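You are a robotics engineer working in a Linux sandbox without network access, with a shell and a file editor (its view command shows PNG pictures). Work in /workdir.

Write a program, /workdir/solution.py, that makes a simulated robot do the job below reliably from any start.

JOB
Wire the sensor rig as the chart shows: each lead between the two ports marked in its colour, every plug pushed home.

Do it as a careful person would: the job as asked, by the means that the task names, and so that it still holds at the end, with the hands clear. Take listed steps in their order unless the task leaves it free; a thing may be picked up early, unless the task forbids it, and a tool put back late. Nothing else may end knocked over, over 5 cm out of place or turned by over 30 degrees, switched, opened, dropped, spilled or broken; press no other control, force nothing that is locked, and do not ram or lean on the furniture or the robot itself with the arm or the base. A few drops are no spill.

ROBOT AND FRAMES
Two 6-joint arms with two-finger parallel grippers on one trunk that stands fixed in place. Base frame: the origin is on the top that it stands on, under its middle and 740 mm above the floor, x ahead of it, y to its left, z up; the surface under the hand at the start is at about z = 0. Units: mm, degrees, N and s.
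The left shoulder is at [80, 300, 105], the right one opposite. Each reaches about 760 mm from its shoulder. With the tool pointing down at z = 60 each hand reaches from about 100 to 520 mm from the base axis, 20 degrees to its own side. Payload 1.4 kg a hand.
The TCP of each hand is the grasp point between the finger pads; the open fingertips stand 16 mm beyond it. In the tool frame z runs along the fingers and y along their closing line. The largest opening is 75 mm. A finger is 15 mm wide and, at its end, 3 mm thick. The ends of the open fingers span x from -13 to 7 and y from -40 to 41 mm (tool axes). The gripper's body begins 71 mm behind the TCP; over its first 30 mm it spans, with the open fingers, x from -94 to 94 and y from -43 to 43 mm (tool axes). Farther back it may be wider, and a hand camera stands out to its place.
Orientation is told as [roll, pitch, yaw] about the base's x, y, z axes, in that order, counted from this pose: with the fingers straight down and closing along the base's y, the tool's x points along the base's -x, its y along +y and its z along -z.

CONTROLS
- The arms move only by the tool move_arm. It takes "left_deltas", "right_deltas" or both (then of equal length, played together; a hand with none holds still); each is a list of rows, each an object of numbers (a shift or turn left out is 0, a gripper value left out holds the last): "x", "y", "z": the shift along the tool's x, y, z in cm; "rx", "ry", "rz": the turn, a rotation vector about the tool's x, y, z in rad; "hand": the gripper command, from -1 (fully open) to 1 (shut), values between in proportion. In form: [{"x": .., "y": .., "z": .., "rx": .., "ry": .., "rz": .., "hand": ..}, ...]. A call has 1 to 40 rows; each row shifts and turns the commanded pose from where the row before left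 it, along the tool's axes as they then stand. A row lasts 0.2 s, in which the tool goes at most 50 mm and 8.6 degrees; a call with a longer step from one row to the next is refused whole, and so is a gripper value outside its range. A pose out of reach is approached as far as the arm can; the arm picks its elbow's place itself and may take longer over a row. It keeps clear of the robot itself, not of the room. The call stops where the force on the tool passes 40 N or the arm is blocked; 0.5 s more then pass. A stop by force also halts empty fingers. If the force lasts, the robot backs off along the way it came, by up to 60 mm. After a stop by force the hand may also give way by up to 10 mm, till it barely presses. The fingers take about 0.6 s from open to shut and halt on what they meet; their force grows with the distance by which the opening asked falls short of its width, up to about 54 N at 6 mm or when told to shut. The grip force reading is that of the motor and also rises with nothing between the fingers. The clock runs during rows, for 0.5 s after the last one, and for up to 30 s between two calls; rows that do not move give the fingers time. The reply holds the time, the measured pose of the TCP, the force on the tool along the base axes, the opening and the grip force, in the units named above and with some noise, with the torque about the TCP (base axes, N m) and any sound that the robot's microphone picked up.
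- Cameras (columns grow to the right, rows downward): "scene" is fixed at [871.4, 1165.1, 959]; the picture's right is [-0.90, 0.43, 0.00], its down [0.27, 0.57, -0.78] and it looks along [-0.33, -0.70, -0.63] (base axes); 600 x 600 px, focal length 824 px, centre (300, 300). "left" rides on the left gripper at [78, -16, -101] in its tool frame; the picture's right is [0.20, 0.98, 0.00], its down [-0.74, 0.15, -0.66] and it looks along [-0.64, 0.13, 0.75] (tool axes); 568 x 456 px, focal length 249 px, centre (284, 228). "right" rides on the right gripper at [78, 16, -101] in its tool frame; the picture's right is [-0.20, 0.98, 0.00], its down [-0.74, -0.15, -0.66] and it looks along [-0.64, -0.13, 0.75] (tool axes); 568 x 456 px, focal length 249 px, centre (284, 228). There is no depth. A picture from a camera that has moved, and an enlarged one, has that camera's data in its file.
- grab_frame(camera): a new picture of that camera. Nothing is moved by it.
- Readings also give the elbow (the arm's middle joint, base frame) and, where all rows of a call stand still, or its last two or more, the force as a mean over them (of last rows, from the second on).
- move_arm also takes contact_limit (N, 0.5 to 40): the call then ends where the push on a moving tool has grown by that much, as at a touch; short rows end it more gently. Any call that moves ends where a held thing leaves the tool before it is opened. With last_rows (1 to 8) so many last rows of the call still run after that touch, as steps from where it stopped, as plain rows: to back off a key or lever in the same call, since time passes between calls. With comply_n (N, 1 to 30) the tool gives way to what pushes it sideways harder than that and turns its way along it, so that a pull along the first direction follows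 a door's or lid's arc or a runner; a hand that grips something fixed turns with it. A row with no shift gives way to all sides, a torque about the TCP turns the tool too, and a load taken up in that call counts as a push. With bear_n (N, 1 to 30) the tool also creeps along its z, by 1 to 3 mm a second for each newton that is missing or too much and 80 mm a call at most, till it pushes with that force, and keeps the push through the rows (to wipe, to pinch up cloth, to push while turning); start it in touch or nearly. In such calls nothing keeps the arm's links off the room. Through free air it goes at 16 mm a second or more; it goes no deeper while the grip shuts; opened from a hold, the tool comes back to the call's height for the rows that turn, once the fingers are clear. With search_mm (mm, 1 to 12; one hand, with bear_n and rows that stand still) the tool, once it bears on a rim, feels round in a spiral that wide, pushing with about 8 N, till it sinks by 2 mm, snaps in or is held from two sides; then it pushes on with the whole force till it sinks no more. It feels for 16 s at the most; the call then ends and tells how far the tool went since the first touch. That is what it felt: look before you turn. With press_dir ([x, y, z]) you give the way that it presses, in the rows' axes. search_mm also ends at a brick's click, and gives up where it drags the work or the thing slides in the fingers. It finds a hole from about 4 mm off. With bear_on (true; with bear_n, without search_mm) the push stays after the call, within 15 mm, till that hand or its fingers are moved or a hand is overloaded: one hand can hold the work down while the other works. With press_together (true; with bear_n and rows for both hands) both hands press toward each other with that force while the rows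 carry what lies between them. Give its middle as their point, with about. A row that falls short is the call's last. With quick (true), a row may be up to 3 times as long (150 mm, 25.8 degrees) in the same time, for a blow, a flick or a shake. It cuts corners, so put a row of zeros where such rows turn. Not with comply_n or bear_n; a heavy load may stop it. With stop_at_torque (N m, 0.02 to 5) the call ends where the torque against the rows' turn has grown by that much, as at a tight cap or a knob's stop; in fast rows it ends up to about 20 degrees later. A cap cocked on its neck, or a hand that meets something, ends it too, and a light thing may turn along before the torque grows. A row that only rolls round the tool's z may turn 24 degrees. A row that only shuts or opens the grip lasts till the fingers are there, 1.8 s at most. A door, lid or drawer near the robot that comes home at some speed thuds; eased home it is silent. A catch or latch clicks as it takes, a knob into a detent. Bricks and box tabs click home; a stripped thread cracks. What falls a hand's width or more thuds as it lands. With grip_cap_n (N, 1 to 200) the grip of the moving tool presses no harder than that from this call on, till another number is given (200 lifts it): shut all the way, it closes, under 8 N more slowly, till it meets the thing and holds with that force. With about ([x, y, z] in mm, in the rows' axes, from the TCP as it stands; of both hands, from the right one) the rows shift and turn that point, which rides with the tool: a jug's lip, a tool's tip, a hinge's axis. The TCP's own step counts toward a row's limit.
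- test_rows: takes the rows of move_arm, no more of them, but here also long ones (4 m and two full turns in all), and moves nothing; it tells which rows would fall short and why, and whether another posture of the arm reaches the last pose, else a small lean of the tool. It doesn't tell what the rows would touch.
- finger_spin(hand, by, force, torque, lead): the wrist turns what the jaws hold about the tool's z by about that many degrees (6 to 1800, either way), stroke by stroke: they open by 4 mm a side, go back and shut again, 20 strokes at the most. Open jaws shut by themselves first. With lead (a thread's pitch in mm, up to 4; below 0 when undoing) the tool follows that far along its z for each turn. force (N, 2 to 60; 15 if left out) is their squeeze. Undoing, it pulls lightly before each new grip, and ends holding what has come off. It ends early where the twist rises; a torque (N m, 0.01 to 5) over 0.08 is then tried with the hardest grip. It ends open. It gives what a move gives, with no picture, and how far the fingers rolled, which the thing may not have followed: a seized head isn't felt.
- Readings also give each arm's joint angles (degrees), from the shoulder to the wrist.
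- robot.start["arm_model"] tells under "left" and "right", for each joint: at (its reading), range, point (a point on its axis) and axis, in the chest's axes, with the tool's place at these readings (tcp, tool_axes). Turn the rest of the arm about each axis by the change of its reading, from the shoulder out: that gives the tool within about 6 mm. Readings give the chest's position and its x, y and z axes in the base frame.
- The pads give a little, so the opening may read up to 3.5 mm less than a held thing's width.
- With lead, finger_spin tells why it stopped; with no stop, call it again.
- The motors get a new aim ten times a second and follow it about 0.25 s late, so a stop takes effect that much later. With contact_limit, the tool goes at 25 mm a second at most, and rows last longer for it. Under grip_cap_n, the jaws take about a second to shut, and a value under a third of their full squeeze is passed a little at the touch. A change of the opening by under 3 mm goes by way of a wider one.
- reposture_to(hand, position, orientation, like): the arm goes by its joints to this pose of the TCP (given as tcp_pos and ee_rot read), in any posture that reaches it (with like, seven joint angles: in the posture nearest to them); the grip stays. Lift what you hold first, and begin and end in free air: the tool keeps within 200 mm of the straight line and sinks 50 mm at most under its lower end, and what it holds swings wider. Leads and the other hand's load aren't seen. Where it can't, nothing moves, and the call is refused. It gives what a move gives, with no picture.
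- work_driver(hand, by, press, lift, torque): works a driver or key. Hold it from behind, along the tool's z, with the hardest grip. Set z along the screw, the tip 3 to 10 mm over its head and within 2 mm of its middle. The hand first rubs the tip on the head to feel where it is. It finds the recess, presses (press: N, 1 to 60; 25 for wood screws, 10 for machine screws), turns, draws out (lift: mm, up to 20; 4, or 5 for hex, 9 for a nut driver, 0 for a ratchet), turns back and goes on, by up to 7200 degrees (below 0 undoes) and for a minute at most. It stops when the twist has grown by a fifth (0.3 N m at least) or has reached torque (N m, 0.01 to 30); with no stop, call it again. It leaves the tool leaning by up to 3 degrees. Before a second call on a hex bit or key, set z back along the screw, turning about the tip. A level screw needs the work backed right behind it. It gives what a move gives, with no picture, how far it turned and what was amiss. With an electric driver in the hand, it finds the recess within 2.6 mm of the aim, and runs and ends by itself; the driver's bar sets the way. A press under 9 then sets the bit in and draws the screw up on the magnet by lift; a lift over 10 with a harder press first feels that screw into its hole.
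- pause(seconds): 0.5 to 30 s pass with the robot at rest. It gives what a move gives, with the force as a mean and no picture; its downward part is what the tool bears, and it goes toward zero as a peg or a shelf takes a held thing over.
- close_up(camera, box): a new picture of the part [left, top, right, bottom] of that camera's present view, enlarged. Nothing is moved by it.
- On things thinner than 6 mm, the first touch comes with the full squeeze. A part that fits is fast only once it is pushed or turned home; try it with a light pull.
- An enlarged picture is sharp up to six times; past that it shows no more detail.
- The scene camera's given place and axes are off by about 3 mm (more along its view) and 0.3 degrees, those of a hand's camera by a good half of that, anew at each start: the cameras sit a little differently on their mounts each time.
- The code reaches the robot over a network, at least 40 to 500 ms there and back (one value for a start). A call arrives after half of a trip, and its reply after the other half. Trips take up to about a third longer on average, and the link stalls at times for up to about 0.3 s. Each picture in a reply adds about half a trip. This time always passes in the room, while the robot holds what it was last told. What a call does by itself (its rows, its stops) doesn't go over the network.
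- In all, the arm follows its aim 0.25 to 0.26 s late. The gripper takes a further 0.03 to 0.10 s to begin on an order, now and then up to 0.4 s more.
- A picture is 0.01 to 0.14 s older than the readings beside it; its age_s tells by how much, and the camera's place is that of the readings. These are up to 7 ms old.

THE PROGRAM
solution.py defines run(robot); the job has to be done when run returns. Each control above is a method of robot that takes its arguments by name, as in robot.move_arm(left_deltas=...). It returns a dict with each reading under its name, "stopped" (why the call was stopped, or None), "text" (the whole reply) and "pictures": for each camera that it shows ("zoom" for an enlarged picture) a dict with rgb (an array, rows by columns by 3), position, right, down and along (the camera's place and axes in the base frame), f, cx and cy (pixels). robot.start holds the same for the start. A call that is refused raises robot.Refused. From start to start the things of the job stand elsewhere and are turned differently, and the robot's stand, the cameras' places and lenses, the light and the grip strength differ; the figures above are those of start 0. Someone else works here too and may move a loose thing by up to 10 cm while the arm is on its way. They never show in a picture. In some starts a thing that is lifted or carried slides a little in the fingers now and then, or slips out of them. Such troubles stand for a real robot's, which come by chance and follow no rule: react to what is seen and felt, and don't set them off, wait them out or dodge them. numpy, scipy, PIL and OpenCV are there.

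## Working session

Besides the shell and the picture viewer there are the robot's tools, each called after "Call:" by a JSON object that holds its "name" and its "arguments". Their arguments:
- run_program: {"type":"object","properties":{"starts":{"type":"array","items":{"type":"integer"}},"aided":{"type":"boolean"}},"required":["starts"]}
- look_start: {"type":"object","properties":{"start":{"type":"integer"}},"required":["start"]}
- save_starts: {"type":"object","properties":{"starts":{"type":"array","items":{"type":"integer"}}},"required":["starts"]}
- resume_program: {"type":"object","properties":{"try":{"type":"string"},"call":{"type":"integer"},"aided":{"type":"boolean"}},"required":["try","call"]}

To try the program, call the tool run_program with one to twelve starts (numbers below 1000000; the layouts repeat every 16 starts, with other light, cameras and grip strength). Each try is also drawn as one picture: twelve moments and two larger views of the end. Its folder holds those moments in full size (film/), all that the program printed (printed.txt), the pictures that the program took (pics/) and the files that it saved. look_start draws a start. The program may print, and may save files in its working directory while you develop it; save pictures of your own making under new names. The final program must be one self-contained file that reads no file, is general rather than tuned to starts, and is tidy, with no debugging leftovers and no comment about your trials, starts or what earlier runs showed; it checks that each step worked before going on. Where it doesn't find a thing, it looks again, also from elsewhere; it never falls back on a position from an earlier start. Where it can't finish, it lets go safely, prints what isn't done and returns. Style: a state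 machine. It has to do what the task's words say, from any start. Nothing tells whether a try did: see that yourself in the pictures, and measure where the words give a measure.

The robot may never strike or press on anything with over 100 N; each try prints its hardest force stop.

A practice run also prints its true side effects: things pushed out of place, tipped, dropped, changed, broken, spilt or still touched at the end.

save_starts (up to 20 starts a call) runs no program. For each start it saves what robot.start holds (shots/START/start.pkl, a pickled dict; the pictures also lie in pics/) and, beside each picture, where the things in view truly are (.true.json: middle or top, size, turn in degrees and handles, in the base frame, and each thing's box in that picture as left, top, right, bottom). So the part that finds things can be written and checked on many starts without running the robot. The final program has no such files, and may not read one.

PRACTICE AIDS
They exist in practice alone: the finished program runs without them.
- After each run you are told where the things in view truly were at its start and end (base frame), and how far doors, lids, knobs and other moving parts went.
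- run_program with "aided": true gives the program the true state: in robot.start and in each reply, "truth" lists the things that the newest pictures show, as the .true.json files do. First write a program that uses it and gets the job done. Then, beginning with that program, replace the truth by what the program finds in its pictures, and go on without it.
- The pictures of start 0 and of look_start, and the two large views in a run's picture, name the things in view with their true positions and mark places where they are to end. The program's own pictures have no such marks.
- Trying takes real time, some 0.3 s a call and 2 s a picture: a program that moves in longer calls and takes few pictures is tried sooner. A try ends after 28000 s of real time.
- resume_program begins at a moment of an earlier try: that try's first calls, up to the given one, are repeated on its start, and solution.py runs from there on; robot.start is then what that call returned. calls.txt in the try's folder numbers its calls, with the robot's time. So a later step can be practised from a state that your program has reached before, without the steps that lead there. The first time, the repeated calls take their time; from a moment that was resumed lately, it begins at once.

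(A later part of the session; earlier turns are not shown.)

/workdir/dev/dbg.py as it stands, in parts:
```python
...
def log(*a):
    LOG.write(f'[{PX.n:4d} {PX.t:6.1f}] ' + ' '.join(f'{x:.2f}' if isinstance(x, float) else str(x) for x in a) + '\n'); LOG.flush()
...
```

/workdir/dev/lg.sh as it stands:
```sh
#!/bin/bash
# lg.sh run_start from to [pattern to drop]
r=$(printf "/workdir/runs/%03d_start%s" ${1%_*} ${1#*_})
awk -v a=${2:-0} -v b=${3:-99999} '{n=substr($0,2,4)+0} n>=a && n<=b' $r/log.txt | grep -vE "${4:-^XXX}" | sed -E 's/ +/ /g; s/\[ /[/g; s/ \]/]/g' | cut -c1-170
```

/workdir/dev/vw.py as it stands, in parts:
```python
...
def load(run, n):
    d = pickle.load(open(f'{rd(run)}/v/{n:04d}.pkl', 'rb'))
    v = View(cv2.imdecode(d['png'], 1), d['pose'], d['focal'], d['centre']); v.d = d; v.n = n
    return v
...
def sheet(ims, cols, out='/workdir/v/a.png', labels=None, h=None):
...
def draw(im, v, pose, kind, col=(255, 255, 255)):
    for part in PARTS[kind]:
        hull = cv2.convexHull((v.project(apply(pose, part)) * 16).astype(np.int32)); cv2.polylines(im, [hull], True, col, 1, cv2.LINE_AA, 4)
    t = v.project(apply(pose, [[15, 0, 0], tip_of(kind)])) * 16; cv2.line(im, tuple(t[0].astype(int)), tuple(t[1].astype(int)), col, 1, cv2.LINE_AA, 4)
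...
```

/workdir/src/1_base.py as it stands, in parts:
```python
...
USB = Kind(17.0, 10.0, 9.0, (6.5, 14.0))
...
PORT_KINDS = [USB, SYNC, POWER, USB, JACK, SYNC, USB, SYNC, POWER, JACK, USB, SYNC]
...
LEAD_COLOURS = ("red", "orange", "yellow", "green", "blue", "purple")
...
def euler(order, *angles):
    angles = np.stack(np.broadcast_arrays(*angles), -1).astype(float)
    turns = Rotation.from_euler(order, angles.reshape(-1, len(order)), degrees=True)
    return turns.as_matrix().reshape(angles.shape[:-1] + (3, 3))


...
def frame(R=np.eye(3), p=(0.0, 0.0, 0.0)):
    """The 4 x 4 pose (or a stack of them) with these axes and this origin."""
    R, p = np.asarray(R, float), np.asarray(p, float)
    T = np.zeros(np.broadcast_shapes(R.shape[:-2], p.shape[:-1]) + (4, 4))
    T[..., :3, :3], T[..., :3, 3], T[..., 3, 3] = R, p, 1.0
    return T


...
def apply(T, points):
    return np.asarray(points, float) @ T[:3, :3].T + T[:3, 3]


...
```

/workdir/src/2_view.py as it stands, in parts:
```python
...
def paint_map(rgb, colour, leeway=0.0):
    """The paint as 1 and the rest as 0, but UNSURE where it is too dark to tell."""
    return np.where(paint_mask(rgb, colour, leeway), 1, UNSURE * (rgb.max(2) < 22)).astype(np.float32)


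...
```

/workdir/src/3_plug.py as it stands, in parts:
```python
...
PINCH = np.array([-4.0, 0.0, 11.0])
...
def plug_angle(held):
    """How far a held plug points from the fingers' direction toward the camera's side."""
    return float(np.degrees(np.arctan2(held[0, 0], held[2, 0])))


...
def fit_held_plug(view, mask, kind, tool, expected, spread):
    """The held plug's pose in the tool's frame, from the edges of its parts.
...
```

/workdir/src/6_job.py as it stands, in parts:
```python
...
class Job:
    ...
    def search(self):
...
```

Call:
{"name": "run_program", "arguments": {"starts": [0,1,2,3,4,5,7,8], "aided": true}}

```text
start 0: the program ran to its end; ended at 232 s after 141 calls; force stops 0; side effects: blue lead b is still touched; picture: runs/020_start0/film.png
truly, at the start (base frame, mm): blue lead middle [433.0, 585.0, 3.0]; blue plug middle [380.0, 481.0, 5.0], turned -18.0 degrees; blue plug middle [418.0, 469.0, 5.0], turned -18.0 degrees; yellow lead middle [617.0, 454.0, 3.0]; yellow plug middle [531.0, 371.0, 6.0], turned -37.0 degrees; yellow plug middle [563.0, 347.0, 6.0], turned -37.0 degrees; red lead middle [678.0, 392.0, 3.0]; red plug middle [584.0, 321.0, 6.0], turned -43.0 degrees; red plug middle [613.0, 294.0, 6.0], turned -43.0 degrees; green lead middle [10.0, 70.0, 3.0]; green plug middle [90.0, 171.0, 7.0], turned -47.0 degrees; green plug middle [117.0, 141.0, 7.0], turned -47.0 degrees; purple lead middle [98.0, -18.0, 3.0]; purple plug middle [206.0, 29.0, 5.0], turned -76.0 degrees; purple plug middle [215.0, -10.0, 5.0], turned -76.0 degrees; orange lead middle [145.0, -150.0, 3.0]
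truly, at the end (base frame, mm): blue lead middle [440.0, 385.0, 16.0]; blue plug middle [362.0, 472.0, 5.0], turned -118.0 degrees; blue plug middle [311.0, 369.0, 47.0], turned -84.0 degrees; yellow lead middle [617.0, 454.0, 3.0]; yellow plug middle [531.0, 371.0, 6.0], turned -36.0 degrees; yellow plug middle [563.0, 347.0, 6.0], turned -37.0 degrees; red lead middle [678.0, 392.0, 3.0]; red plug middle [584.0, 321.0, 6.0], turned -43.0 degrees; red plug middle [613.0, 294.0, 6.0], turned -43.0 degrees; green lead middle [10.0, 70.0, 3.0]; green plug middle [90.0, 171.0, 7.0], turned -47.0 degrees; green plug middle [117.0, 141.0, 7.0], turned -47.0 degrees; purple plug middle [215.0, -10.0, 5.0], turned -76.0 degrees; orange lead middle [145.0, -150.0, 3.0]; orange plug middle [233.0, -70.0, 6.0], turned -57.0 degrees; orange plug middle [255.0, -103.0, 6.0], turned -57.0 degrees
plugs 0 setbacks {'blue': 3} sim 232s real 400s cpu 17s

start 1: the program ran to its end; ended at 237 s after 150 calls; force stops 0; side effects: blue lead a is still touched; picture: runs/020_start1/film.png
truly, at the start (base frame, mm): blue lead middle [522.0, 567.0, 3.0]; blue plug middle [433.0, 490.0, 5.0], turned -39.0 degrees; blue plug middle [464.0, 465.0, 5.0], turned -39.0 degrees; yellow lead middle [633.0, 482.0, 3.0]; yellow plug middle [554.0, 392.0, 6.0], turned -32.0 degrees; yellow plug middle [588.0, 371.0, 6.0], turned -32.0 degrees; red lead middle [680.0, 386.0, 3.0]; red plug middle [590.0, 310.0, 6.0], turned -40.0 degrees; red plug middle [620.0, 284.0, 6.0], turned -40.0 degrees; green lead middle [9.0, -6.0, 3.0]; green plug middle [93.0, 91.0, 7.0], turned -50.0 degrees; green plug middle [119.0, 60.0, 7.0], turned -50.0 degrees; purple lead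 middle [89.0, -43.0, 3.0]; purple plug middle [186.0, 32.0, 5.0], turned -57.0 degrees; purple plug middle [195.0, -8.0, 5.0], turned -55.0 degrees; orange lead middle [145.0, -126.0, 3.0]
truly, at the end (base frame, mm): blue lead middle [555.0, 451.0, 19.0]; blue plug middle [475.0, 398.0, 64.0], turned -45.0 degrees; blue plug middle [432.0, 447.0, 5.0], turned -92.0 degrees; yellow lead middle [258.0, 103.0, 29.0]; yellow plug middle [124.0, 154.0, 6.0], turned -179.0 degrees; yellow plug middle [407.0, 201.0, 11.0], turned -51.0 degrees; red lead middle [681.0, 385.0, 3.0]; red plug middle [592.0, 309.0, 6.0], turned -44.0 degrees; red plug middle [620.0, 284.0, 6.0], turned -40.0 degrees; green lead middle [9.0, -6.0, 3.0]; green plug middle [93.0, 91.0, 7.0], turned -50.0 degrees; green plug middle [119.0, 60.0, 7.0], turned -50.0 degrees; purple lead middle [89.0, -43.0, 3.0]; purple plug middle [186.0, 32.0, 5.0], turned -57.0 degrees; purple plug middle [195.0, -8.0, 5.0], turned -55.0 degrees; orange lead middle [145.0, -126.0, 3.0]
plugs 0 setbacks {'yellow': 13} sim 236s real 519s cpu 22s

start 2: the program ran to its end; ended at 238 s after 145 calls; force stops 0; side effects: red lead a is still touched; picture: runs/020_start2/film.png
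truly, at the start (base frame, mm): blue lead middle [447.0, 497.0, 3.0]; blue plug middle [351.0, 429.0, 5.0], turned -45.0 degrees; blue plug middle [379.0, 401.0, 5.0], turned -45.0 degrees; yellow lead middle [610.0, 438.0, 3.0]; yellow plug middle [525.0, 354.0, 6.0], turned -36.0 degrees; yellow plug middle [557.0, 330.0, 6.0], turned -36.0 degrees; red lead middle [684.0, 408.0, 3.0]; red plug middle [610.0, 316.0, 6.0], turned -29.0 degrees; red plug middle [644.0, 296.0, 6.0], turned -29.0 degrees; green lead middle [11.0, 127.0, 3.0]; green plug middle [119.0, 195.0, 7.0], turned -67.0 degrees; green plug middle [135.0, 158.0, 7.0], turned -67.0 degrees; purple lead middle [111.0, -49.0, 3.0]; purple plug middle [197.0, 32.0, 5.0], turned -56.0 degrees; purple plug middle [219.0, -1.0, 5.0], turned -56.0 degrees; orange lead middle [190.0, -115.0, 3.0]
truly, at the end (base frame, mm): blue lead middle [447.0, 497.0, 3.0]; blue plug middle [379.0, 401.0, 5.0], turned -45.0 degrees; yellow lead middle [605.0, 441.0, 3.0]; yellow plug middle [525.0, 354.0, 6.0], turned -36.0 degrees; yellow plug middle [556.0, 330.0, 6.0], turned -32.0 degrees; red lead middle [505.0, 324.0, 28.0]; red plug middle [436.0, 193.0, 85.0], turned -14.0 degrees; red plug middle [647.0, 282.0, 6.0], turned 50.0 degrees; green lead middle [11.0, 127.0, 3.0]; green plug middle [119.0, 195.0, 7.0], turned -67.0 degrees; green plug middle [135.0, 158.0, 7.0], turned -67.0 degrees; purple lead middle [111.0, -49.0, 3.0]; purple plug middle [197.0, 32.0, 5.0], turned -56.0 degrees; purple plug middle [219.0, -1.0, 5.0], turned -56.0 degrees; orange lead middle [190.0, -115.0, 3.0]; orange plug middle [258.0, -16.0, 6.0], turned -44.0 degrees
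plugs 0 setbacks {'red': 4} sim 238s real 415s cpu 21s

start 3: the program ran to its end; ended at 295 s after 228 calls; force stops 0; side effects: purple lead a is still touched; picture: runs/020_start3/film.png
truly, at the start (base frame, mm): blue lead middle [506.0, 504.0, 3.0]; blue plug middle [397.0, 461.0, 5.0], turned -59.0 degrees; blue plug middle [417.0, 427.0, 5.0], turned -59.0 degrees; yellow lead middle [644.0, 488.0, 3.0]; yellow plug middle [564.0, 399.0, 6.0], turned -33.0 degrees; yellow plug middle [597.0, 378.0, 6.0], turned -33.0 degrees; red lead middle [700.0, 371.0, 3.0]; red plug middle [595.0, 317.0, 6.0], turned -53.0 degrees; red plug middle [619.0, 285.0, 6.0], turned -53.0 degrees; green plug middle [118.0, 101.0, 7.0], turned -43.0 degrees; purple lead middle [140.0, -52.0, 3.0]; purple plug middle [232.0, 21.0, 5.0], turned -62.0 degrees; purple plug middle [251.0, -15.0, 5.0], turned -62.0 degrees; orange lead middle [292.0, -188.0, 3.0]; orange plug middle [330.0, -74.0, 6.0], turned -28.0 degrees; orange plug middle [365.0, -92.0, 6.0], turned -28.0 degrees
truly, at the end (base frame, mm): blue lead middle [506.0, 504.0, 3.0]; blue plug middle [397.0, 461.0, 5.0], turned -59.0 degrees; blue plug middle [417.0, 427.0, 5.0], turned -59.0 degrees; yellow lead middle [644.0, 488.0, 3.0]; yellow plug middle [564.0, 399.0, 6.0], turned -33.0 degrees; yellow plug middle [597.0, 378.0, 6.0], turned -33.0 degrees; red lead middle [700.0, 371.0, 3.0]; red plug middle [595.0, 317.0, 6.0], turned -53.0 degrees; red plug middle [619.0, 285.0, 6.0], turned -53.0 degrees; green lead middle [391.0, 135.0, 79.0]; green plug middle [353.0, 110.0, 45.0], turned 21.0 degrees; green plug middle [321.0, 211.0, 46.0], turned -21.0 degrees; purple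 lead middle [173.0, 86.0, 21.0]; purple plug middle [273.0, 169.0, 77.0], turned -45.0 degrees; purple plug middle [263.0, -14.0, 5.0], turned -126.0 degrees; orange lead middle [292.0, -188.0, 3.0]
plugs 2 setbacks {'green': 4, 'purple': 3} sim 295s real 529s cpu 29s

start 4: the program ran to its end; ended at 236 s after 137 calls; force stops 0; side effects: orange lead b is still touched; picture: runs/020_start4/film.png
truly, at the start (base frame, mm): blue lead middle [643.0, 517.0, 4.0]; blue plug middle [534.0, 474.0, 5.0], turned -58.0 degrees; blue plug middle [551.0, 449.0, 5.0], turned -66.0 degrees; yellow lead middle [627.0, 467.0, 4.0]; yellow plug middle [543.0, 390.0, 6.0], turned 126.0 degrees; yellow plug middle [564.0, 365.0, 6.0], turned 149.0 degrees; red lead middle [697.0, 418.0, 3.0]; red plug middle [644.0, 312.0, 6.0], turned -15.0 degrees; red plug middle [683.0, 302.0, 6.0], turned -16.0 degrees; green lead middle [40.0, -16.0, 3.0]; green plug middle [127.0, 78.0, 7.0], turned -52.0 degrees; green plug middle [152.0, 46.0, 7.0], turned -52.0 degrees; purple lead middle [129.0, -79.0, 3.0]; purple plug middle [199.0, 16.0, 5.0], turned -46.0 degrees; purple plug middle [227.0, -13.0, 5.0], turned -46.0 degrees; orange lead middle [240.0, -155.0, 3.0]
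truly, at the end (base frame, mm): blue lead middle [643.0, 517.0, 4.0]; blue plug middle [534.0, 474.0, 5.0], turned -58.0 degrees; blue plug middle [551.0, 449.0, 5.0], turned -66.0 degrees; yellow lead middle [627.0, 467.0, 4.0]; yellow plug middle [543.0, 390.0, 6.0], turned 126.0 degrees; yellow plug middle [564.0, 365.0, 6.0], turned 149.0 degrees; red lead middle [697.0, 418.0, 3.0]; red plug middle [644.0, 312.0, 6.0], turned -15.0 degrees; red plug middle [683.0, 302.0, 6.0], turned -16.0 degrees; green lead middle [37.0, -14.0, 3.0]; green plug middle [98.0, 105.0, 7.0], turned -33.0 degrees; green plug middle [153.0, 45.0, 7.0], turned -52.0 degrees; purple lead middle [100.0, 82.0, 17.0]; orange lead middle [241.0, -154.0, 13.0]; orange plug middle [264.0, -37.0, 5.0], turned -21.0 degrees; orange plug middle [301.0, -51.0, 46.0], turned -21.0 degrees
plugs 0 setbacks {'purple': 12} sim 235s real 441s cpu 21s

start 5: the program ran to its end; ended at 272 s after 193 calls; force stops 0; side effects: purple lead a is still touched; purple lead is still touched; picture: runs/020_start5/film.png
truly, at the start (base frame, mm): blue lead middle [518.0, 460.0, 3.0]; blue plug middle [416.0, 402.0, 5.0], turned -51.0 degrees; blue plug middle [442.0, 371.0, 5.0], turned -51.0 degrees; yellow lead middle [579.0, 368.0, 3.0]; yellow plug middle [473.0, 312.0, 6.0], turned -53.0 degrees; yellow plug middle [497.0, 280.0, 6.0], turned -53.0 degrees; red lead middle [634.0, 315.0, 3.0]; red plug middle [531.0, 257.0, 6.0], turned -51.0 degrees; green lead middle [-22.0, -8.0, 3.0]; green plug middle [33.0, 108.0, 7.0], turned -34.0 degrees; green plug middle [66.0, 85.0, 7.0], turned -34.0 degrees; purple lead middle [85.0, -138.0, 3.0]; purple plug middle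 [181.0, -70.0, 5.0], turned -64.0 degrees; purple plug middle [198.0, -106.0, 5.0], turned -64.0 degrees; orange lead middle [165.0, -280.0, 3.0]; orange plug middle [220.0, -173.0, 6.0], turned -37.0 degrees
truly, at the end (base frame, mm): blue lead middle [518.0, 460.0, 3.0]; blue plug middle [416.0, 402.0, 5.0], turned -51.0 degrees; blue plug middle [442.0, 371.0, 5.0], turned -51.0 degrees; yellow lead middle [579.0, 368.0, 3.0]; yellow plug middle [473.0, 312.0, 6.0], turned -53.0 degrees; yellow plug middle [497.0, 280.0, 6.0], turned -53.0 degrees; red lead middle [634.0, 315.0, 3.0]; red plug middle [531.0, 257.0, 6.0], turned -51.0 degrees; red plug middle [556.0, 226.0, 6.0], turned -51.0 degrees; green lead middle [-22.0, -8.0, 3.0]; purple lead middle [109.0, -8.0, 44.0]; purple plug middle [203.0, 100.0, 81.0], turned -45.0 degrees; purple plug middle [210.0, -98.0, 5.0], turned -122.0 degrees; orange lead middle [165.0, -280.0, 3.0]; orange plug middle [220.0, -173.0, 6.0], turned -37.0 degrees; orange plug middle [252.0, -198.0, 6.0], turned -37.0 degrees
plugs 0 setbacks {'orange': 12, 'purple': 3} sim 272s real 484s cpu 18s

start 7: the program ran to its end; ended at 263 s after 192 calls; force stops 0; side effects: yellow lead a is still touched; picture: runs/020_start7/film.png
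truly, at the start (base frame, mm): blue lead middle [491.0, 529.0, 3.0]; blue plug middle [398.0, 458.0, 5.0], turned -43.0 degrees; blue plug middle [427.0, 431.0, 5.0], turned -43.0 degrees; yellow lead middle [649.0, 465.0, 3.0]; yellow plug middle [558.0, 387.0, 6.0], turned -40.0 degrees; yellow plug middle [588.0, 362.0, 6.0], turned -40.0 degrees; red lead middle [713.0, 397.0, 3.0]; red plug middle [615.0, 331.0, 6.0], turned -46.0 degrees; red plug middle [642.0, 302.0, 6.0], turned -46.0 degrees; green lead middle [70.0, -28.0, 3.0]; green plug middle [129.0, 85.0, 7.0], turned -37.0 degrees; green plug middle [162.0, 62.0, 7.0], turned -37.0 degrees; purple lead middle [188.0, -102.0, 3.0]; purple plug middle [248.0, -1.0, 5.0], turned -41.0 degrees; purple plug middle [278.0, -28.0, 5.0], turned -41.0 degrees; orange lead middle [260.0, -204.0, 3.0]
truly, at the end (base frame, mm): blue lead middle [491.0, 529.0, 3.0]; blue plug middle [398.0, 458.0, 5.0], turned -43.0 degrees; blue plug middle [426.0, 431.0, 5.0], turned -45.0 degrees; yellow lead middle [328.0, 256.0, 35.0]; yellow plug middle [392.0, 279.0, 73.0], turned 174.0 degrees; yellow plug middle [363.0, 365.0, 6.0], turned 131.0 degrees; red lead middle [713.0, 397.0, 3.0]; red plug middle [615.0, 330.0, 6.0], turned -45.0 degrees; red plug middle [642.0, 302.0, 6.0], turned -46.0 degrees; green lead middle [70.0, -28.0, 3.0]; green plug middle [129.0, 85.0, 7.0], turned -37.0 degrees; green plug middle [162.0, 62.0, 7.0], turned -37.0 degrees; purple lead middle [188.0, -102.0, 3.0]; purple plug middle [248.0, -1.0, 5.0], turned -41.0 degrees; purple plug middle [278.0, -28.0, 5.0], turned -41.0 degrees; orange lead middle [260.0, -204.0, 3.0]
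plugs 0 setbacks {'yellow': 5} sim 263s real 505s cpu 22s

start 8: the program ran to its end; ended at 240 s after 164 calls; force stops 0; side effects: orange lead a is still touched; picture: runs/020_start8/film.png
truly, at the start (base frame, mm): blue lead middle [542.0, 431.0, 4.0]; blue plug middle [431.0, 391.0, 5.0], turned -60.0 degrees; blue plug middle [451.0, 357.0, 5.0], turned -59.0 degrees; yellow lead middle [566.0, 382.0, 4.0]; yellow plug middle [473.0, 310.0, 6.0], turned -43.0 degrees; yellow plug middle [498.0, 280.0, 6.0], turned -42.0 degrees; red lead middle [657.0, 275.0, 3.0]; red plug middle [549.0, 229.0, 6.0], turned -57.0 degrees; red plug middle [570.0, 195.0, 6.0], turned -57.0 degrees; green lead middle [-35.0, 55.0, 3.0]; green plug middle [28.0, 166.0, 7.0], turned -39.0 degrees; green plug middle [60.0, 141.0, 7.0], turned -39.0 degrees; purple lead middle [47.0, -132.0, 4.0]; purple plug middle [124.0, -34.0, 5.0], turned -45.0 degrees; purple plug middle [141.0, -76.0, 5.0], turned -42.0 degrees; orange lead middle [54.0, -193.0, 4.0]
truly, at the end (base frame, mm): blue lead middle [542.0, 431.0, 4.0]; blue plug middle [431.0, 391.0, 5.0], turned -60.0 degrees; blue plug middle [451.0, 357.0, 5.0], turned -59.0 degrees; yellow lead middle [566.0, 382.0, 4.0]; yellow plug middle [473.0, 310.0, 6.0], turned -43.0 degrees; yellow plug middle [498.0, 280.0, 6.0], turned -42.0 degrees; red lead middle [657.0, 275.0, 3.0]; red plug middle [549.0, 229.0, 6.0], turned -57.0 degrees; red plug middle [570.0, 195.0, 6.0], turned -57.0 degrees; green lead middle [-35.0, 55.0, 3.0]; green plug middle [28.0, 166.0, 7.0], turned -39.0 degrees; green plug middle [60.0, 141.0, 7.0], turned -39.0 degrees; purple lead middle [52.0, -128.0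, 4.0]; purple plug middle [124.0, -34.0, 5.0], turned -45.0 degrees; purple plug middle [151.0, -66.0, 5.0], turned -49.0 degrees; orange lead middle [92.0, -105.0, 25.0]
plugs 0 setbacks {'green': 12, 'orange': 7} sim 239s real 383s cpu 23s
```

```bash
cd /workdir && dev/lg.sh 20_0 18 100 'ports|learn|spots' | cut -c1-150
```

```text
[18 33.8] chart {'purple': [0, 10], 'yellow': [1, 7], 'red': [2, 8], 'blue': [3, 6], 'green': [4, 9], 'orange': [5, 11]} [-113.7 270. 130.6] az -18 el
[18 33.8] STATE choose None None
[18 33.8] STATE search blue 3
[20 33.8] loose v20 q 0.76 [-230.4 -164. 5.] az 27 el -1 roll -0 (0.2s) T dz -0.0 dxy [-5. -3.] tilt 89.2/90
[20 33.8] grasp ('[-227.6 -162.5 16.5] az 27 el 4 roll -0', 33.0, 0, True) (0.1s)
[20 33.8] STATE pick blue 6
[20 33.8] grasp ('[-227.6 -162.5 16.5] az 27 el 4 roll -0', 33.0, 0, True) (0.1s)
[21 40.0] move [-227.6 -162.5 51.5] az 27 el 4 roll 0 err [-1.3 -1.1 2.] 0.3deg o 32.50 
[22 40.0] loose v22 q 0.88 [-223.3 -161.9 4.6] az 27 el -1 roll -5 (0.2s) T dz -0.4 dxy [3. -0.] tilt 88.9/90
[22 40.0] grasp ('[-220.4 -160.4 16.1] az 27 el 4 roll 0', 33.0, 4, True) (0.1s)
[23 42.9] move [-220.4 -160.4 16.1] az 27 el 4 roll 0 err [-0.3 -0.6 0.8] 0.2deg o 32.50 
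[24 44.1] grip 0.00 60.00 -> 15.90
[25 45.6] move [-220.4 -160.4 61.1] az 27 el 4 roll 0 err [0.7 -1.6 -2.9] 0.6deg o 15.90 tip [-200.7 -152.3 45.5]
[26 45.6] held v26 q 1.00 phi 88.4 c [-7.4 0.6 16.2] tip [16.5 0.6 16.9] o 15.90 (0.7s) T dz -7.1 dxy [-1. -2.] tilt 92.8/91
[26 45.6] STATE turn blue 6
[26 45.6] turning ((-155, -80, 0), '[-158.8 -79.4 45.6] az 0 el -40 roll 0') (0.1s)
[27 49.6] move [-166.8 -79.5 45.6] az -0 el -40 roll 0 err [0.5 -0.5 0.4] 0.5deg o 15.90 tip [-164.3 -80.4 22.4]
[28 51.4] grip 0.00 1.00 -> 16.80
[29 55.2] move [-162.4 -79.5 57.3] az -0 el 3 roll 0 err [8.4 -1.4 0.6] 2.1deg LEAN o 16.80 tip [-136.1 -81.6 42.5]
[30 57.3] move [-174.4 -79.5 57.3] az -0 el 3 roll 0 err [-0.1 -0.3 0.1] 0.0deg o 16.80 tip [-157.1 -80.4 41.4]
[31 58.3] grip 0.00 60.00 -> 15.90
[32 59.6] move [-197.4 -79.5 77.3] az -0 el 3 roll 0 err [0.7 0.5 1.7] 0.2deg o 15.90 tip [-196.3 -79.5 46.7]
[33 59.6] held v33 q 1.00 phi 55.0 c [-15.9 1.8 26.5] tip [3.8 1.8 40.2] o 15.90 (0.7s) T dz -17.2 dxy [-9. -3.] tilt 57.9/87
[33 59.6] STATE turn blue 6
[33 59.6] turning ((-155, -66, 0), '[-155.8 -64.2 61.9] az 0 el -7 roll 0') (0.1s)
[34 62.7] move [-163.8 -64.3 61.9] az -0 el -7 roll 0 err [-0.3 -0.6 0.3] 0.4deg o 15.90 tip [-165.1 -66.7 21.8]
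[35 64.6] grip 0.00 1.00 -> 16.80
[36 68.2] move [-153. -64.3 70.2] az -0 el 3 roll 0 err [9.3 -0.6 1.5] 1.9deg LEAN o 16.80 tip [-136.5 -67. 32.]
[37 70.2] move [-165. -64.3 70.2] az -0 el 3 roll 0 err [0.7 -0.3 0.1] 0.1deg o 16.80 tip [-158.3 -66.3 30.3]
[38 71.8] grip 0.00 60.00 -> 16.00
[39 73.0] move [-190.5 -62.8 89.6] az -0 el 2 roll -0 err [1.7 -0.2 0.8] 0.3deg o 16.00 tip [-200.5 -64.4 50.1]
[40 73.0] held v40 q 1.00 phi 23.2 c [-16.1 0.1 27.2] tip [-6.7 0.1 49.3] o 16.00 (0.5s) T dz -17.9 dxy [-10. -2.] tilt 25.7/86
[40 73.0] STATE insert blue 6
[41 76.8] move [-106.5 -49. 88.6] az -0 el -23 roll 0 err [0.5 -0.7 1.7] 0.5deg o 16.00 tip [-131.3 -49.4 47.5]
[42 76.8] held v42 q 1.00 phi 22.8 c [-15.9 0. 27.] tip [-6.6 0. 49.1] o 16.00 (0.6s) T dz -12.9 dxy [-16. 1.] tilt 0.4/61
[42 76.8] port [([0.5, 0.8], 0.8)]
[43 79.0] move [-106.4 -48.2 82.7] az -0 el -23 roll 0 err [1.1 -1.7 1.9] 0.3deg o 16.00 tip [-130.5 -49.6 41.9]
[44 80.0] move [-106.4 -48.2 82.7] az -0 el -23 roll 0 err [0.4 -0.3 -0.7] 0.2deg o 16.00 tip [-131.1 -48.4 39.3]
[45 81.1] move [-106.4 -48.2 82.7] az -0 el -23 roll 0 err [0.4 -0.3 -0.8] 0.2deg o 16.00 tip [-131.1 -48.4 39.2]
[46 82.2] move [-106.4 -48.2 82.7] az -0 el -23 roll 0 err [0.4 -0.3 -0.8] 0.2deg o 16.00 tip [-131.1 -48.4 39.2]
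[47 83.8] move [-106.4 -48.2 73.7] az -0 el -23 roll 0 err [0.3 0.6 -0.1] 0.3deg o 16.00 tip [-131.1 -47.6 30.8]
[48 85.8] move [-106.4 -48.2 69.7] az -0 el -23 roll 0 err [9.3 -6. -12.3] 3.7deg LEAN o 16.00 tip [-120. -55.5 13.4]
[49 87.9] move [-106.4 -48.2 69.7] az -0 el -23 roll 0 err [10.4 -6.3 -13.3] 4.3deg LEAN o 16.00 tip [-118.1 -55.8 12.]
[50 89.8] move [-106.4 -48.2 69.7] az -0 el -23 roll 0 err [12.1 -7.1 -14.1] 4.7deg LEAN o 16.00 tip [-116.2 -56.7 11.1]
[51 91.6] move [-106.4 -48.2 69.7] az -0 el -23 roll 0 err [14. -8.7 -16.5] 5.7deg LEAN o 16.00 tip [-113.4 -58.5 8.3]
[52 93.5] move [-106.4 -48.2 69.7] az -0 el -23 roll 0 err [-0.3 -1.3 -1.9] 0.7deg o 16.00 tip [-131.3 -49.8 24.8]
[53 94.9] move [-106.8 -49.1 88.7] az -0 el -23 roll 0 err [0.5 -0.2 -3.4] 0.7deg o 16.00 tip [-131. -49.4 42.3]
[54 94.9] held v54 q 1.00 phi 23.3 c [-16.2 0.1 27.3] tip [-6.7 0.1 49.3] o 16.00 (0.6s) T dz -13.2 dxy [-17. 0.] tilt 1.2/62
[54 94.9] port [([-0.5, 0.3], 0.57)]
[55 97.4] move [-106.4 -49. 82.7] az -0 el -23 roll 0 err [-1.1 0.3 -0.6] 0.5deg o 16.00 tip [-132.7 -48.9 39.1]
[56 98.5] move [-106.4 -49. 82.7] az -0 el -23 roll 0 err [-0.8 -0. -1.2] 0.5deg o 16.00 tip [-132.5 -49.2 38.6]
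[57 99.5] move [-106.4 -49. 82.7] az -0 el -23 roll 0 err [0.3 0.9 -0.2] 0.4deg o 16.00 tip [-131.5 -48.1 39.6]
[58 100.5] move [-106.4 -49. 82.7] az -0 el -23 roll 0 err [-0.3 0.2 -0.2] 0.4deg o 16.00 tip [-132. -48.9 39.6]
[59 102.2] move [-106.4 -49. 73.7] az -0 el -23 roll 0 err [0.7 -0.4 0.9] 0.4deg o 16.00 tip [-131. -49.5 31.8]
[60 104.2] move [-106.4 -49. 70.4] az -0 el -23 roll 0 err [11.5 -8.7 -13.1] 4.4deg LEAN o 16.00 tip [-117.8 -59.6 13.2]
[61 106.3] move [-106.4 -49. 69.7] az -0 el -23 roll 0 err [12.9 -8.9 -13.1] 4.8deg LEAN o 16.00 tip [-115.9 -59.5 12.1]
[62 108.2] move [-106.4 -49. 69.7] az -0 el -23 roll 0 err [14.4 -9.7 -14.] 5.4deg LEAN o 16.00 tip [-114. -60.5 11.]
[63 110.0] move [-106.4 -49. 69.7] az -0 el -23 roll 0 err [16.7 -11.4 -16.3] 6.3deg LEAN o 16.00 tip [-110.8 -62.3 8.3]
[64 111.9] move [-106.4 -49. 69.7] az -0 el -23 roll 0 err [2.4 -2.1 -2.6] 0.9deg o 16.00 tip [-129. -51.4 24.]
[65 113.4] move [-106.4 -49. 88.7] az -0 el -23 roll 0 err [1.6 -0.9 -1.4] 0.7deg o 16.00 tip [-129.9 -49.9 44.3]
[66 113.4] held v66 q 1.00 phi 24.0 c [-16.9 0.2 28.1] tip [-7.1 0.2 50.] o 16.00 (0.6s) T dz -13.5 dxy [-17. 0.] tilt 1.3/62
[66 113.4] port [([-0.0, 0.7], 0.63)]
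[67 115.7] move [-103.2 -48.2 82.8] az -0 el -24 roll 0 err [0.3 -0.1 0.7] 0.6deg o 16.00 tip [-129.3 -48.4 40.3]
[68 117.3] move [-103.2 -48.2 73.8] az -0 el -24 roll 0 err [0.4 -0.2 1.7] 0.5deg o 16.00 tip [-129.3 -48.4 32.4]
[69 119.4] move [-103.2 -48.2 71.2] az -0 el -24 roll 0 err [12.5 -9.5 -13.] 4.7deg LEAN o 16.00 tip [-114.6 -59.8 13.8]
[70 121.5] move [-103.2 -48.2 69.8] az -0 el -24 roll 0 err [14.3 -9.4 -13.3] 5.1deg LEAN o 16.00 tip [-112.4 -59.8 11.8]
[71 123.3] move [-103.2 -48.2 69.8] az -0 el -24 roll 0 err [15.8 -10.4 -14.1] 5.7deg LEAN o 16.00 tip [-110.3 -60.6 10.8]
[72 125.3] move [-103.2 -48.2 69.8] az -0 el -24 roll 0 err [18.3 -12.3 -16.5] 6.6deg LEAN o 16.00 tip [-107. -62.8 7.9]
[73 127.2] move [-103.2 -48.2 69.8] az -0 el -24 roll 0 err [1.4 -2.5 -0.8] 1.0deg o 16.00 tip [-127.9 -51.2 25.8]
[74 128.6] move [-105.2 -48.9 88.8] az -0 el -24 roll 0 err [1.3 -0.4 -2.2] 0.9deg o 16.00 tip [-130.1 -49.7 43.5]
[75 128.6] held v75 q 1.00 phi 23.9 c [-16.5 0.1 27.8] tip [-6.8 0.1 49.7] o 16.00 (0.5s) T dz -12.6 dxy [-18. 0.] tilt 0.8/61
[75 128.6] port [([-1.1, -0.1], 0.55)]
[76 130.8] move [-107.6 -48.9 82.7] az -0 el -24 roll 0 err [1.1 0.9 3.7] 0.2deg o 16.00 tip [-132.8 -48.1 43.6]
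[77 131.8] move [-107.6 -48.9 82.7] az -0 el -24 roll 0 err [-0. 0.1 1.3] 0.2deg o 16.00 tip [-133.9 -48.9 41.2]
[78 132.8] move [-107.6 -48.9 82.7] az -0 el -24 roll 0 err [0.3 -0.4 -0.6] 0.2deg o 16.00 tip [-133.6 -49.4 39.3]
[79 134.5] move [-107.6 -48.9 73.7] az -0 el -24 roll 0 err [-0.4 -0.3 0.1] 0.1deg o 16.00 tip [-134.4 -49.3 31.]
[80 136.6] move [-107.6 -48.9 69.7] az -0 el -24 roll 0 err [8.8 -7.5 -12.2] 3.5deg LEAN o 16.00 tip [-123. -58. 13.6]
[81 138.6] move [-107.6 -48.9 69.7] az -0 el -24 roll 0 err [10.3 -7.5 -13.5] 4.0deg LEAN o 16.00 tip [-120.9 -57.7 11.9]
[82 140.5] move [-107.6 -48.9 69.7] az -0 el -24 roll 0 err [12. -8.3 -14.1] 4.7deg LEAN o 16.00 tip [-118.7 -58.6 11.]
[83 142.6] move [-107.6 -48.9 69.7] az -0 el -24 roll 0 err [14.3 -10. -16.7] 5.6deg LEAN o 16.00 tip [-115.6 -60.4 8.1]
[84 144.4] move [-107.6 -48.9 69.7] az -0 el -24 roll 0 err [0.8 -3.6 -5.8] 1.0deg o 16.00 tip [-132.5 -53.1 20.8]
[85 145.8] move [-105.6 -48.9 88.7] az -0 el -24 roll 0 err [-0.3 -2.7 -5.1] 0.7deg o 16.00 tip [-131.8 -51.9 40.6]
[86 145.8] held v86 q 1.00 phi 23.2 c [-16.3 0. 27.5] tip [-6.9 0. 49.6] o 16.00 (0.5s) T dz -12.5 dxy [-17. 0.] tilt 0.2/61
[86 145.8] port [([-0.1, 0.5], 0.65)]
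[87 148.0] move [-106.3 -46.8 82.9] az -0 el -23 roll 0 err [0.1 -2.7 -1.4] 0.2deg o 16.00 tip [-131.9 -49.7 38.5]
[88 149.0] move [-106.3 -46.8 82.9] az -0 el -23 roll 0 err [0.3 -0.9 -1.5] 0.2deg o 16.00 tip [-131.7 -47.8 38.4]
[89 150.1] move [-106.3 -46.8 82.9] az -0 el -23 roll 0 err [-0.3 0.7 0.1] 0.1deg o 16.00 tip [-132.4 -46.2 40.]
[90 151.1] move [-106.3 -46.8 82.9] az -0 el -23 roll 0 err [-0.5 0.5 0.3] 0.1deg o 16.00 tip [-132.6 -46.4 40.3]
[91 152.7] move [-106.3 -46.8 73.9] az -0 el -23 roll 0 err [-0.2 0.8 1.4] 0.1deg o 16.00 tip [-132.3 -46. 32.4]
[92 154.8] move [-106.3 -46.8 71.2] az -0 el -23 roll 0 err [10.8 -7.9 -13.8] 4.3deg LEAN o 16.00 tip [-118.6 -56.4 13.]
[93 156.8] move [-106.3 -46.8 69.9] az -0 el -23 roll 0 err [12.3 -7.9 -13.6] 4.8deg LEAN o 16.00 tip [-116.6 -56.4 11.6]
[94 158.7] move [-106.3 -46.8 69.9] az -0 el -23 roll 0 err [14.5 -8.5 -14.7] 5.5deg LEAN o 16.00 tip [-113.9 -56.9 10.3]
[95 160.6] move [-106.3 -46.8 69.9] az -0 el -23 roll 0 err [16.3 -10.1 -16.8] 6.5deg LEAN o 16.00 tip [-111.3 -58.7 7.8]
[96 162.4] move [-106.3 -46.8 69.9] az -0 el -23 roll 0 err [0.3 -0.6 -3.2] 1.2deg o 16.00 tip [-131. -47.9 23.4]
[97 163.9] move [-106.2 -49. 88.9] az -0 el -23 roll 0 err [0.5 1.6 -2.9] 0.9deg o 16.00 tip [-130.9 -47.8 42.8]
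[98 163.9] held v98 q 1.00 phi 22.6 c [-16.4 0.1 27.7] tip [-7.2 0.1 49.8] o 16.00 (0.5s) T dz -13.2 dxy [-18. -0.] tilt 0.5/62
[98 163.9] port []
[99 166.1] move [-106.2 -50.8 83.2] az -0 el -23 roll 0 err [-0.5 1.5 0.4] 0.2deg o 16.00 tip [-132.4 -49.4 40.3]
[100 167.2] move [-106.2 -50.8 83.2] az -0 el -23 roll 0 err [0.4 0.9 -0.9] 0.3deg o 16.00 tip [-131.4 -50.1 38.9]
```

```bash
cd /workdir && cat > dev/hd.py <<'EOF'
"""labelled held views"""
from vw import *
import re
def things(v):
    t=v.d.get('truth'); return (t['things'] if isinstance(t,dict) else t) or []
def items(runs):
    out=[]
    for r in sorted(sum((glob.glob(f'/workdir/runs/{a:03d}_start*') for a in runs),[])):
        state=None
        for l in open(r+'/log.txt'):
            m=re.search(r'STATE (\w+)',l)
            if m: state=m.group(1)
            m=re.search(r'held v(\d+) .*phi (\S+) .*T dz (\S+) .*tilt (\S+)/(\d+)',l)
            if m: out.append(dict(run=f"{int(r[-20:].split('/')[-1][:3])}_{r.split('start')[-1]}",n=int(m.group(1)),state=state,phi=float(m.group(2)),dz=float(m.group(3)),tilt=float(m.group(4)),ttilt=int(m.group(5))))
    return out
def label(v):
    kind=PORT_KINDS[v.d['port']]; tool=v.d['tool']; B=v.d['base']
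    ts=[t for t in things(v) if t['name']==v.d['colour']+' plug']
    t=min(ts,key=lambda t:np.linalg.norm(apply(B,t['centre'])-apply(tool,PINCH)))
    return t
def errors(v,pose):
    kind=PORT_KINDS[v.d['port']]; t=label(v); T=v.d['tool']@pose
    tilt=np.degrees(np.arccos(-T[2,0])); c=apply(T,[(kind.tip-10)/2,0,0])
    return min(tilt,180-tilt)-min(t['tilt'],180-t['tilt']), c[2]-t['centre'][2]
if __name__=='__main__':
    I=items([int(a) for a in sys.argv[1:]]); last=None
    for it in I:
        v=load(it['run'],it['n']); key=(it['run'],it['state'],v.d['colour'])
        if key==last and it['state']=='insert': continue
        last=key
        print(it['run'],it['n'],v.d['colour'][:3],it['state'][:4],'phi',it['phi'],'dtilt',round(it['tilt']-it['ttilt']),'dz',it['dz'],end=' | ')
EOF
cd dev && python3 hd.py 20
```

```text
20_0 26 blu pick phi 88.4 dtilt 2 dz -7.1 | 20_0 33 blu turn phi 55.0 dtilt -29 dz -17.2 | 20_0 40 blu turn phi 23.2 dtilt -60 dz -17.9 | 20_0 42 blu inse phi 22.8 dtilt -61 dz -12.9 | 20_0 141 blu pick phi 93.6 dtilt 8 dz -3.5 | 20_1 32 yel pick phi 93.2 dtilt 1 dz -13.1 | 20_1 41 yel turn phi 37.9 dtilt -4 dz -1.9 | 20_1 50 yel turn phi 37.7 dtilt -4 dz -1.3 | 20_1 57 yel turn phi 37.7 dtilt -4 dz -1.4 | 20_1 64 yel turn phi 37.9 dtilt -4 dz -2.1 | 20_1 71 yel turn phi 37.7 dtilt -4 dz -2.0 | 20_1 80 yel turn phi 37.8 dtilt -4 dz -2.2 | 20_1 87 yel turn phi 37.6 dtilt -3 dz -2.8 | 20_1 96 yel turn phi 37.6 dtilt -4 dz -1.9 | 20_1 104 yel turn phi 37.6 dtilt -4 dz -3.2 | 20_1 113 yel turn phi 37.7 dtilt -4 dz -2.3 | 20_1 121 yel turn phi 36.6 dtilt -5 dz -1.8 | 20_1 129 yel turn phi 36.6 dtilt -5 dz -1.2 | 20_1 142 blu pick phi 94.6 dtilt 4 dz -4.1 | 20_1 150 blu turn phi -3.9 dtilt -83 dz -0.1 | 20_2 28 red pick phi 129.8 dtilt -4 dz -2.6 | 20_2 41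 red pick phi 90.1 dtilt 6 dz 0.1 | 20_2 48 red turn phi 2.5 dtilt -82 dz -3.1 | 20_2 50 red inse phi 1.0 dtilt -81 dz -2.2 | 20_2 145 red pick phi 87.7 dtilt -3 dz -6.1 | 20_3 27 gre pick phi 84.3 dtilt -2 dz -3.0 | 20_3 34 gre turn phi 18.7 dtilt -2 dz -1.8 | 20_3 36 gre inse phi 18.9 dtilt -1 dz -4.6 | 20_3 89 gre pick phi 73.5 dtilt 3 dz -2.9 | 20_3 98 gre turn phi 31.8 dtilt -2 dz -2.2 | 20_3 100 gre inse phi 32.3 dtilt -2 dz -4.3 | 20_3 122 pur pick phi 89.0 dtilt 4 dz -3.8 | 20_3 129 pur turn phi 71.0 dtilt -13 dz -10.4 | 20_3 136 pur turn phi 68.0 dtilt -9 dz -12.8 | 20_3 145 pur turn phi 0.7 dtilt -99 dz -10.2 | 20_3 147 pur inse phi 0.5 dtilt -100 dz -10.9 | 20_4 27 pur pick phi 90.5 dtilt 5 dz -3.8 | 20_4 36 pur turn phi 34.3 dtilt -51 dz -2.9 | 20_4 43 pur turn phi 47.2 dtilt -39 dz -7.9 | 20_4 50 pur turn phi 47.0 dtilt -39 dz -8.2 | 20_4 57 pur turn phi 47.2 dtilt -39 dz -7.6 | 20_4 64 pur turn phi 38.8 dtilt -47 dz -6.3 | 20_4 71 pur turn phi 47.0 dtilt -39 dz -12.5 | 20_4 79 pur turn phi 66.3 dtilt -19 dz -11.0 | 20_4 88 pur turn phi 46.8 dtilt -43 dz -11.6 | 20_4 95 pur turn phi 47.1 dtilt -43 dz -12.6 | 20_4 102 pur turn phi 77.8 dtilt -12 dz -13.2 | 20_4 113 pur pick phi 83.8 dtilt -5 dz -9.0 | 20_4 124 pur turn phi -9.1 dtilt -132 dz -3.3 | 20_5 81 pur pick phi 89.3 dtilt 4 dz -4.9 | 20_5 88 pur turn phi 75.1 dtilt -10 dz -12.0 | 20_5 95 pur turn phi 76.0 dtilt -7 dz -18.5 | 20_5 104 pur turn phi -8.0 dtilt -90 dz -9.7 | 20_5 106 pur inse phi -1.7 dtilt -94 dz -12.1 | 20_7 27 yel pick phi 94.4 dtilt -1 dz -1.6 | 20_7 40 yel pick phi 85.4 dtilt 0 dz -1.3 | 20_7 47 yel turn phi 78.6 dtilt -6 dz -7.4 | 20_7 54 yel turn phi 74.8 dtilt -8 dz -9.0 | 20_7 61 yel turn phi 31.0 dtilt -50 dz -2.7 | 20_7 63 yel inse phi 31.5 dtilt -50 dz -4.4 | 20_7 96 yel pick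 phi 84.9 dtilt -2 dz -3.6 | 20_7 103 yel turn phi 28.9 dtilt -57 dz 4.5 | 20_7 105 yel inse phi 29.8 dtilt -56 dz 0.5 | 20_8 115 ora pick phi 83.4 dtilt -3 dz -1.3 | 20_8 122 ora turn phi 36.9 dtilt -48 dz -2.4 | 20_8 129 ora turn phi 36.1 dtilt -48 dz -3.1 | 20_8 136 ora turn phi 77.8 dtilt -7 dz -9.0 | 20_8 143 ora turn phi 74.5 dtilt -5 dz -5.1 | 20_8 150 ora turn phi 47.4 dtilt -31 dz -5.2 | 20_8 157 ora turn phi 47.0 dtilt -31 dz -4.7 | 20_8 164 ora turn phi 47.5 dtilt -31 dz -4.9 | 
```

```bash
cd /workdir && cat > dev/t_h.py <<'EOF'
from hd import *
import time
from multiprocessing import Pool
def true_phi(v):
    t=label(v); el=np.degrees(np.arcsin(v.d['tool'][2,0])); return t['tilt']-el
def dataset(runs):
    out=[];last=None
    for it in items(runs):
        v=load(it['run'],it['n']); ph=true_phi(v); key=(it['run'],v.d['colour'])
        if last and key==last[0] and abs(ph-last[1])<4 and it['state']==last[2]: continue
        if abs(errors(v,frame(p=PINCH))[1])>30: continue
        last=key,ph,it['state']; out.append((it['run'],it['n'],ph,it['state']))
    return out
def one(a):
    run,n,ph,state=a; v=load(run,n); kind=PORT_KINDS[v.d['port']]
    edge=kind is USB and v.d['opening']<12.5
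    exp=frame(euler('YX',55-90.,90.*edge),PINCH); t=time.process_time()
    f=fit_held_plug(v,paint_map(v.rgb,v.d['colour'],10),kind,v.d['tool'],exp,np.array([40,6,5,1.0]))
    im=(255*(v.rgb/255.)**0.6).astype(np.uint8); draw(im,v,v.d['tool']@f.pose,kind)
    return run,n,v.d['colour'],ph,plug_angle(f.pose),errors(v,f.pose)[1],f.pose[:3,3],f.quality,time.process_time()-t,im
if __name__=='__main__':
    cv2.setNumThreads(1)
    D=dataset([int(a) for a in sys.argv[1].split(',')])
    with Pool(2) as p: R=p.map(one,D)
    R.sort(key=lambda r:(r[2],r[3]))
    for c in LEAD_COLOURS:
        rs=[r for r in R if r[2]==c]
        print(c,' '.join(f'{r[3]:.0f}:{r[4]-r[3]:+.0f}/{r[5]:+.0f}' for r in rs))
    e=np.array([r[4]-r[3] for r in R]); print(len(R),'median',np.median(e).round(1),'mad',np.median(abs(e)).round(1),'bad',np.sum(abs(e)>7),'t',np.mean([r[8] for r in R]).round(2))
    bad=sorted(R,key=lambda r:-abs(r[4]-r[3]))[:12]
    sheet([r[9][:,120:450] for r in bad],6,labels=[f'{r[0]}:{r[1]} {r[3]:.0f}>{r[4]:.0f}' for r in bad],h=380)
EOF
cd dev && python3 t_h.py 20
```

```text
red 84:-7/-7 84:-4/-6 84:-69/+4 91:-3/-6 133:-121/+7
orange 79:-3/-3 85:-2/-2 86:-3/-2
yellow 42:-4/-2 81:-1/-3 82:-1/-5 85:+1/-3 86:-1/-4 86:-2/-2 86:-3/-5 86:-4/-6 92:+0/-14 96:-3/-3 102:-14/-3 103:-0/-3
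green 20:-1/-2 20:-1/-5 34:-2/-2 34:-2/-4 71:-0/-3 86:-2/-3
blue 84:+2/-6 84:+1/-8 85:+8/-4 87:+2/-7 89:-3/-9 90:+4/-5
purple 77:-8/-12 84:-4/-8 85:+4/-6 85:+4/-5 85:-4/-7 85:+5/-4 86:-4/-8 89:-5/-9 90:+4/-4 92:+24/-2 92:+6/-5 100:-2/-11 100:-0/-9 135:-99/-3
46 median -1.8 mad 3.1 bad 8 t 0.85
```

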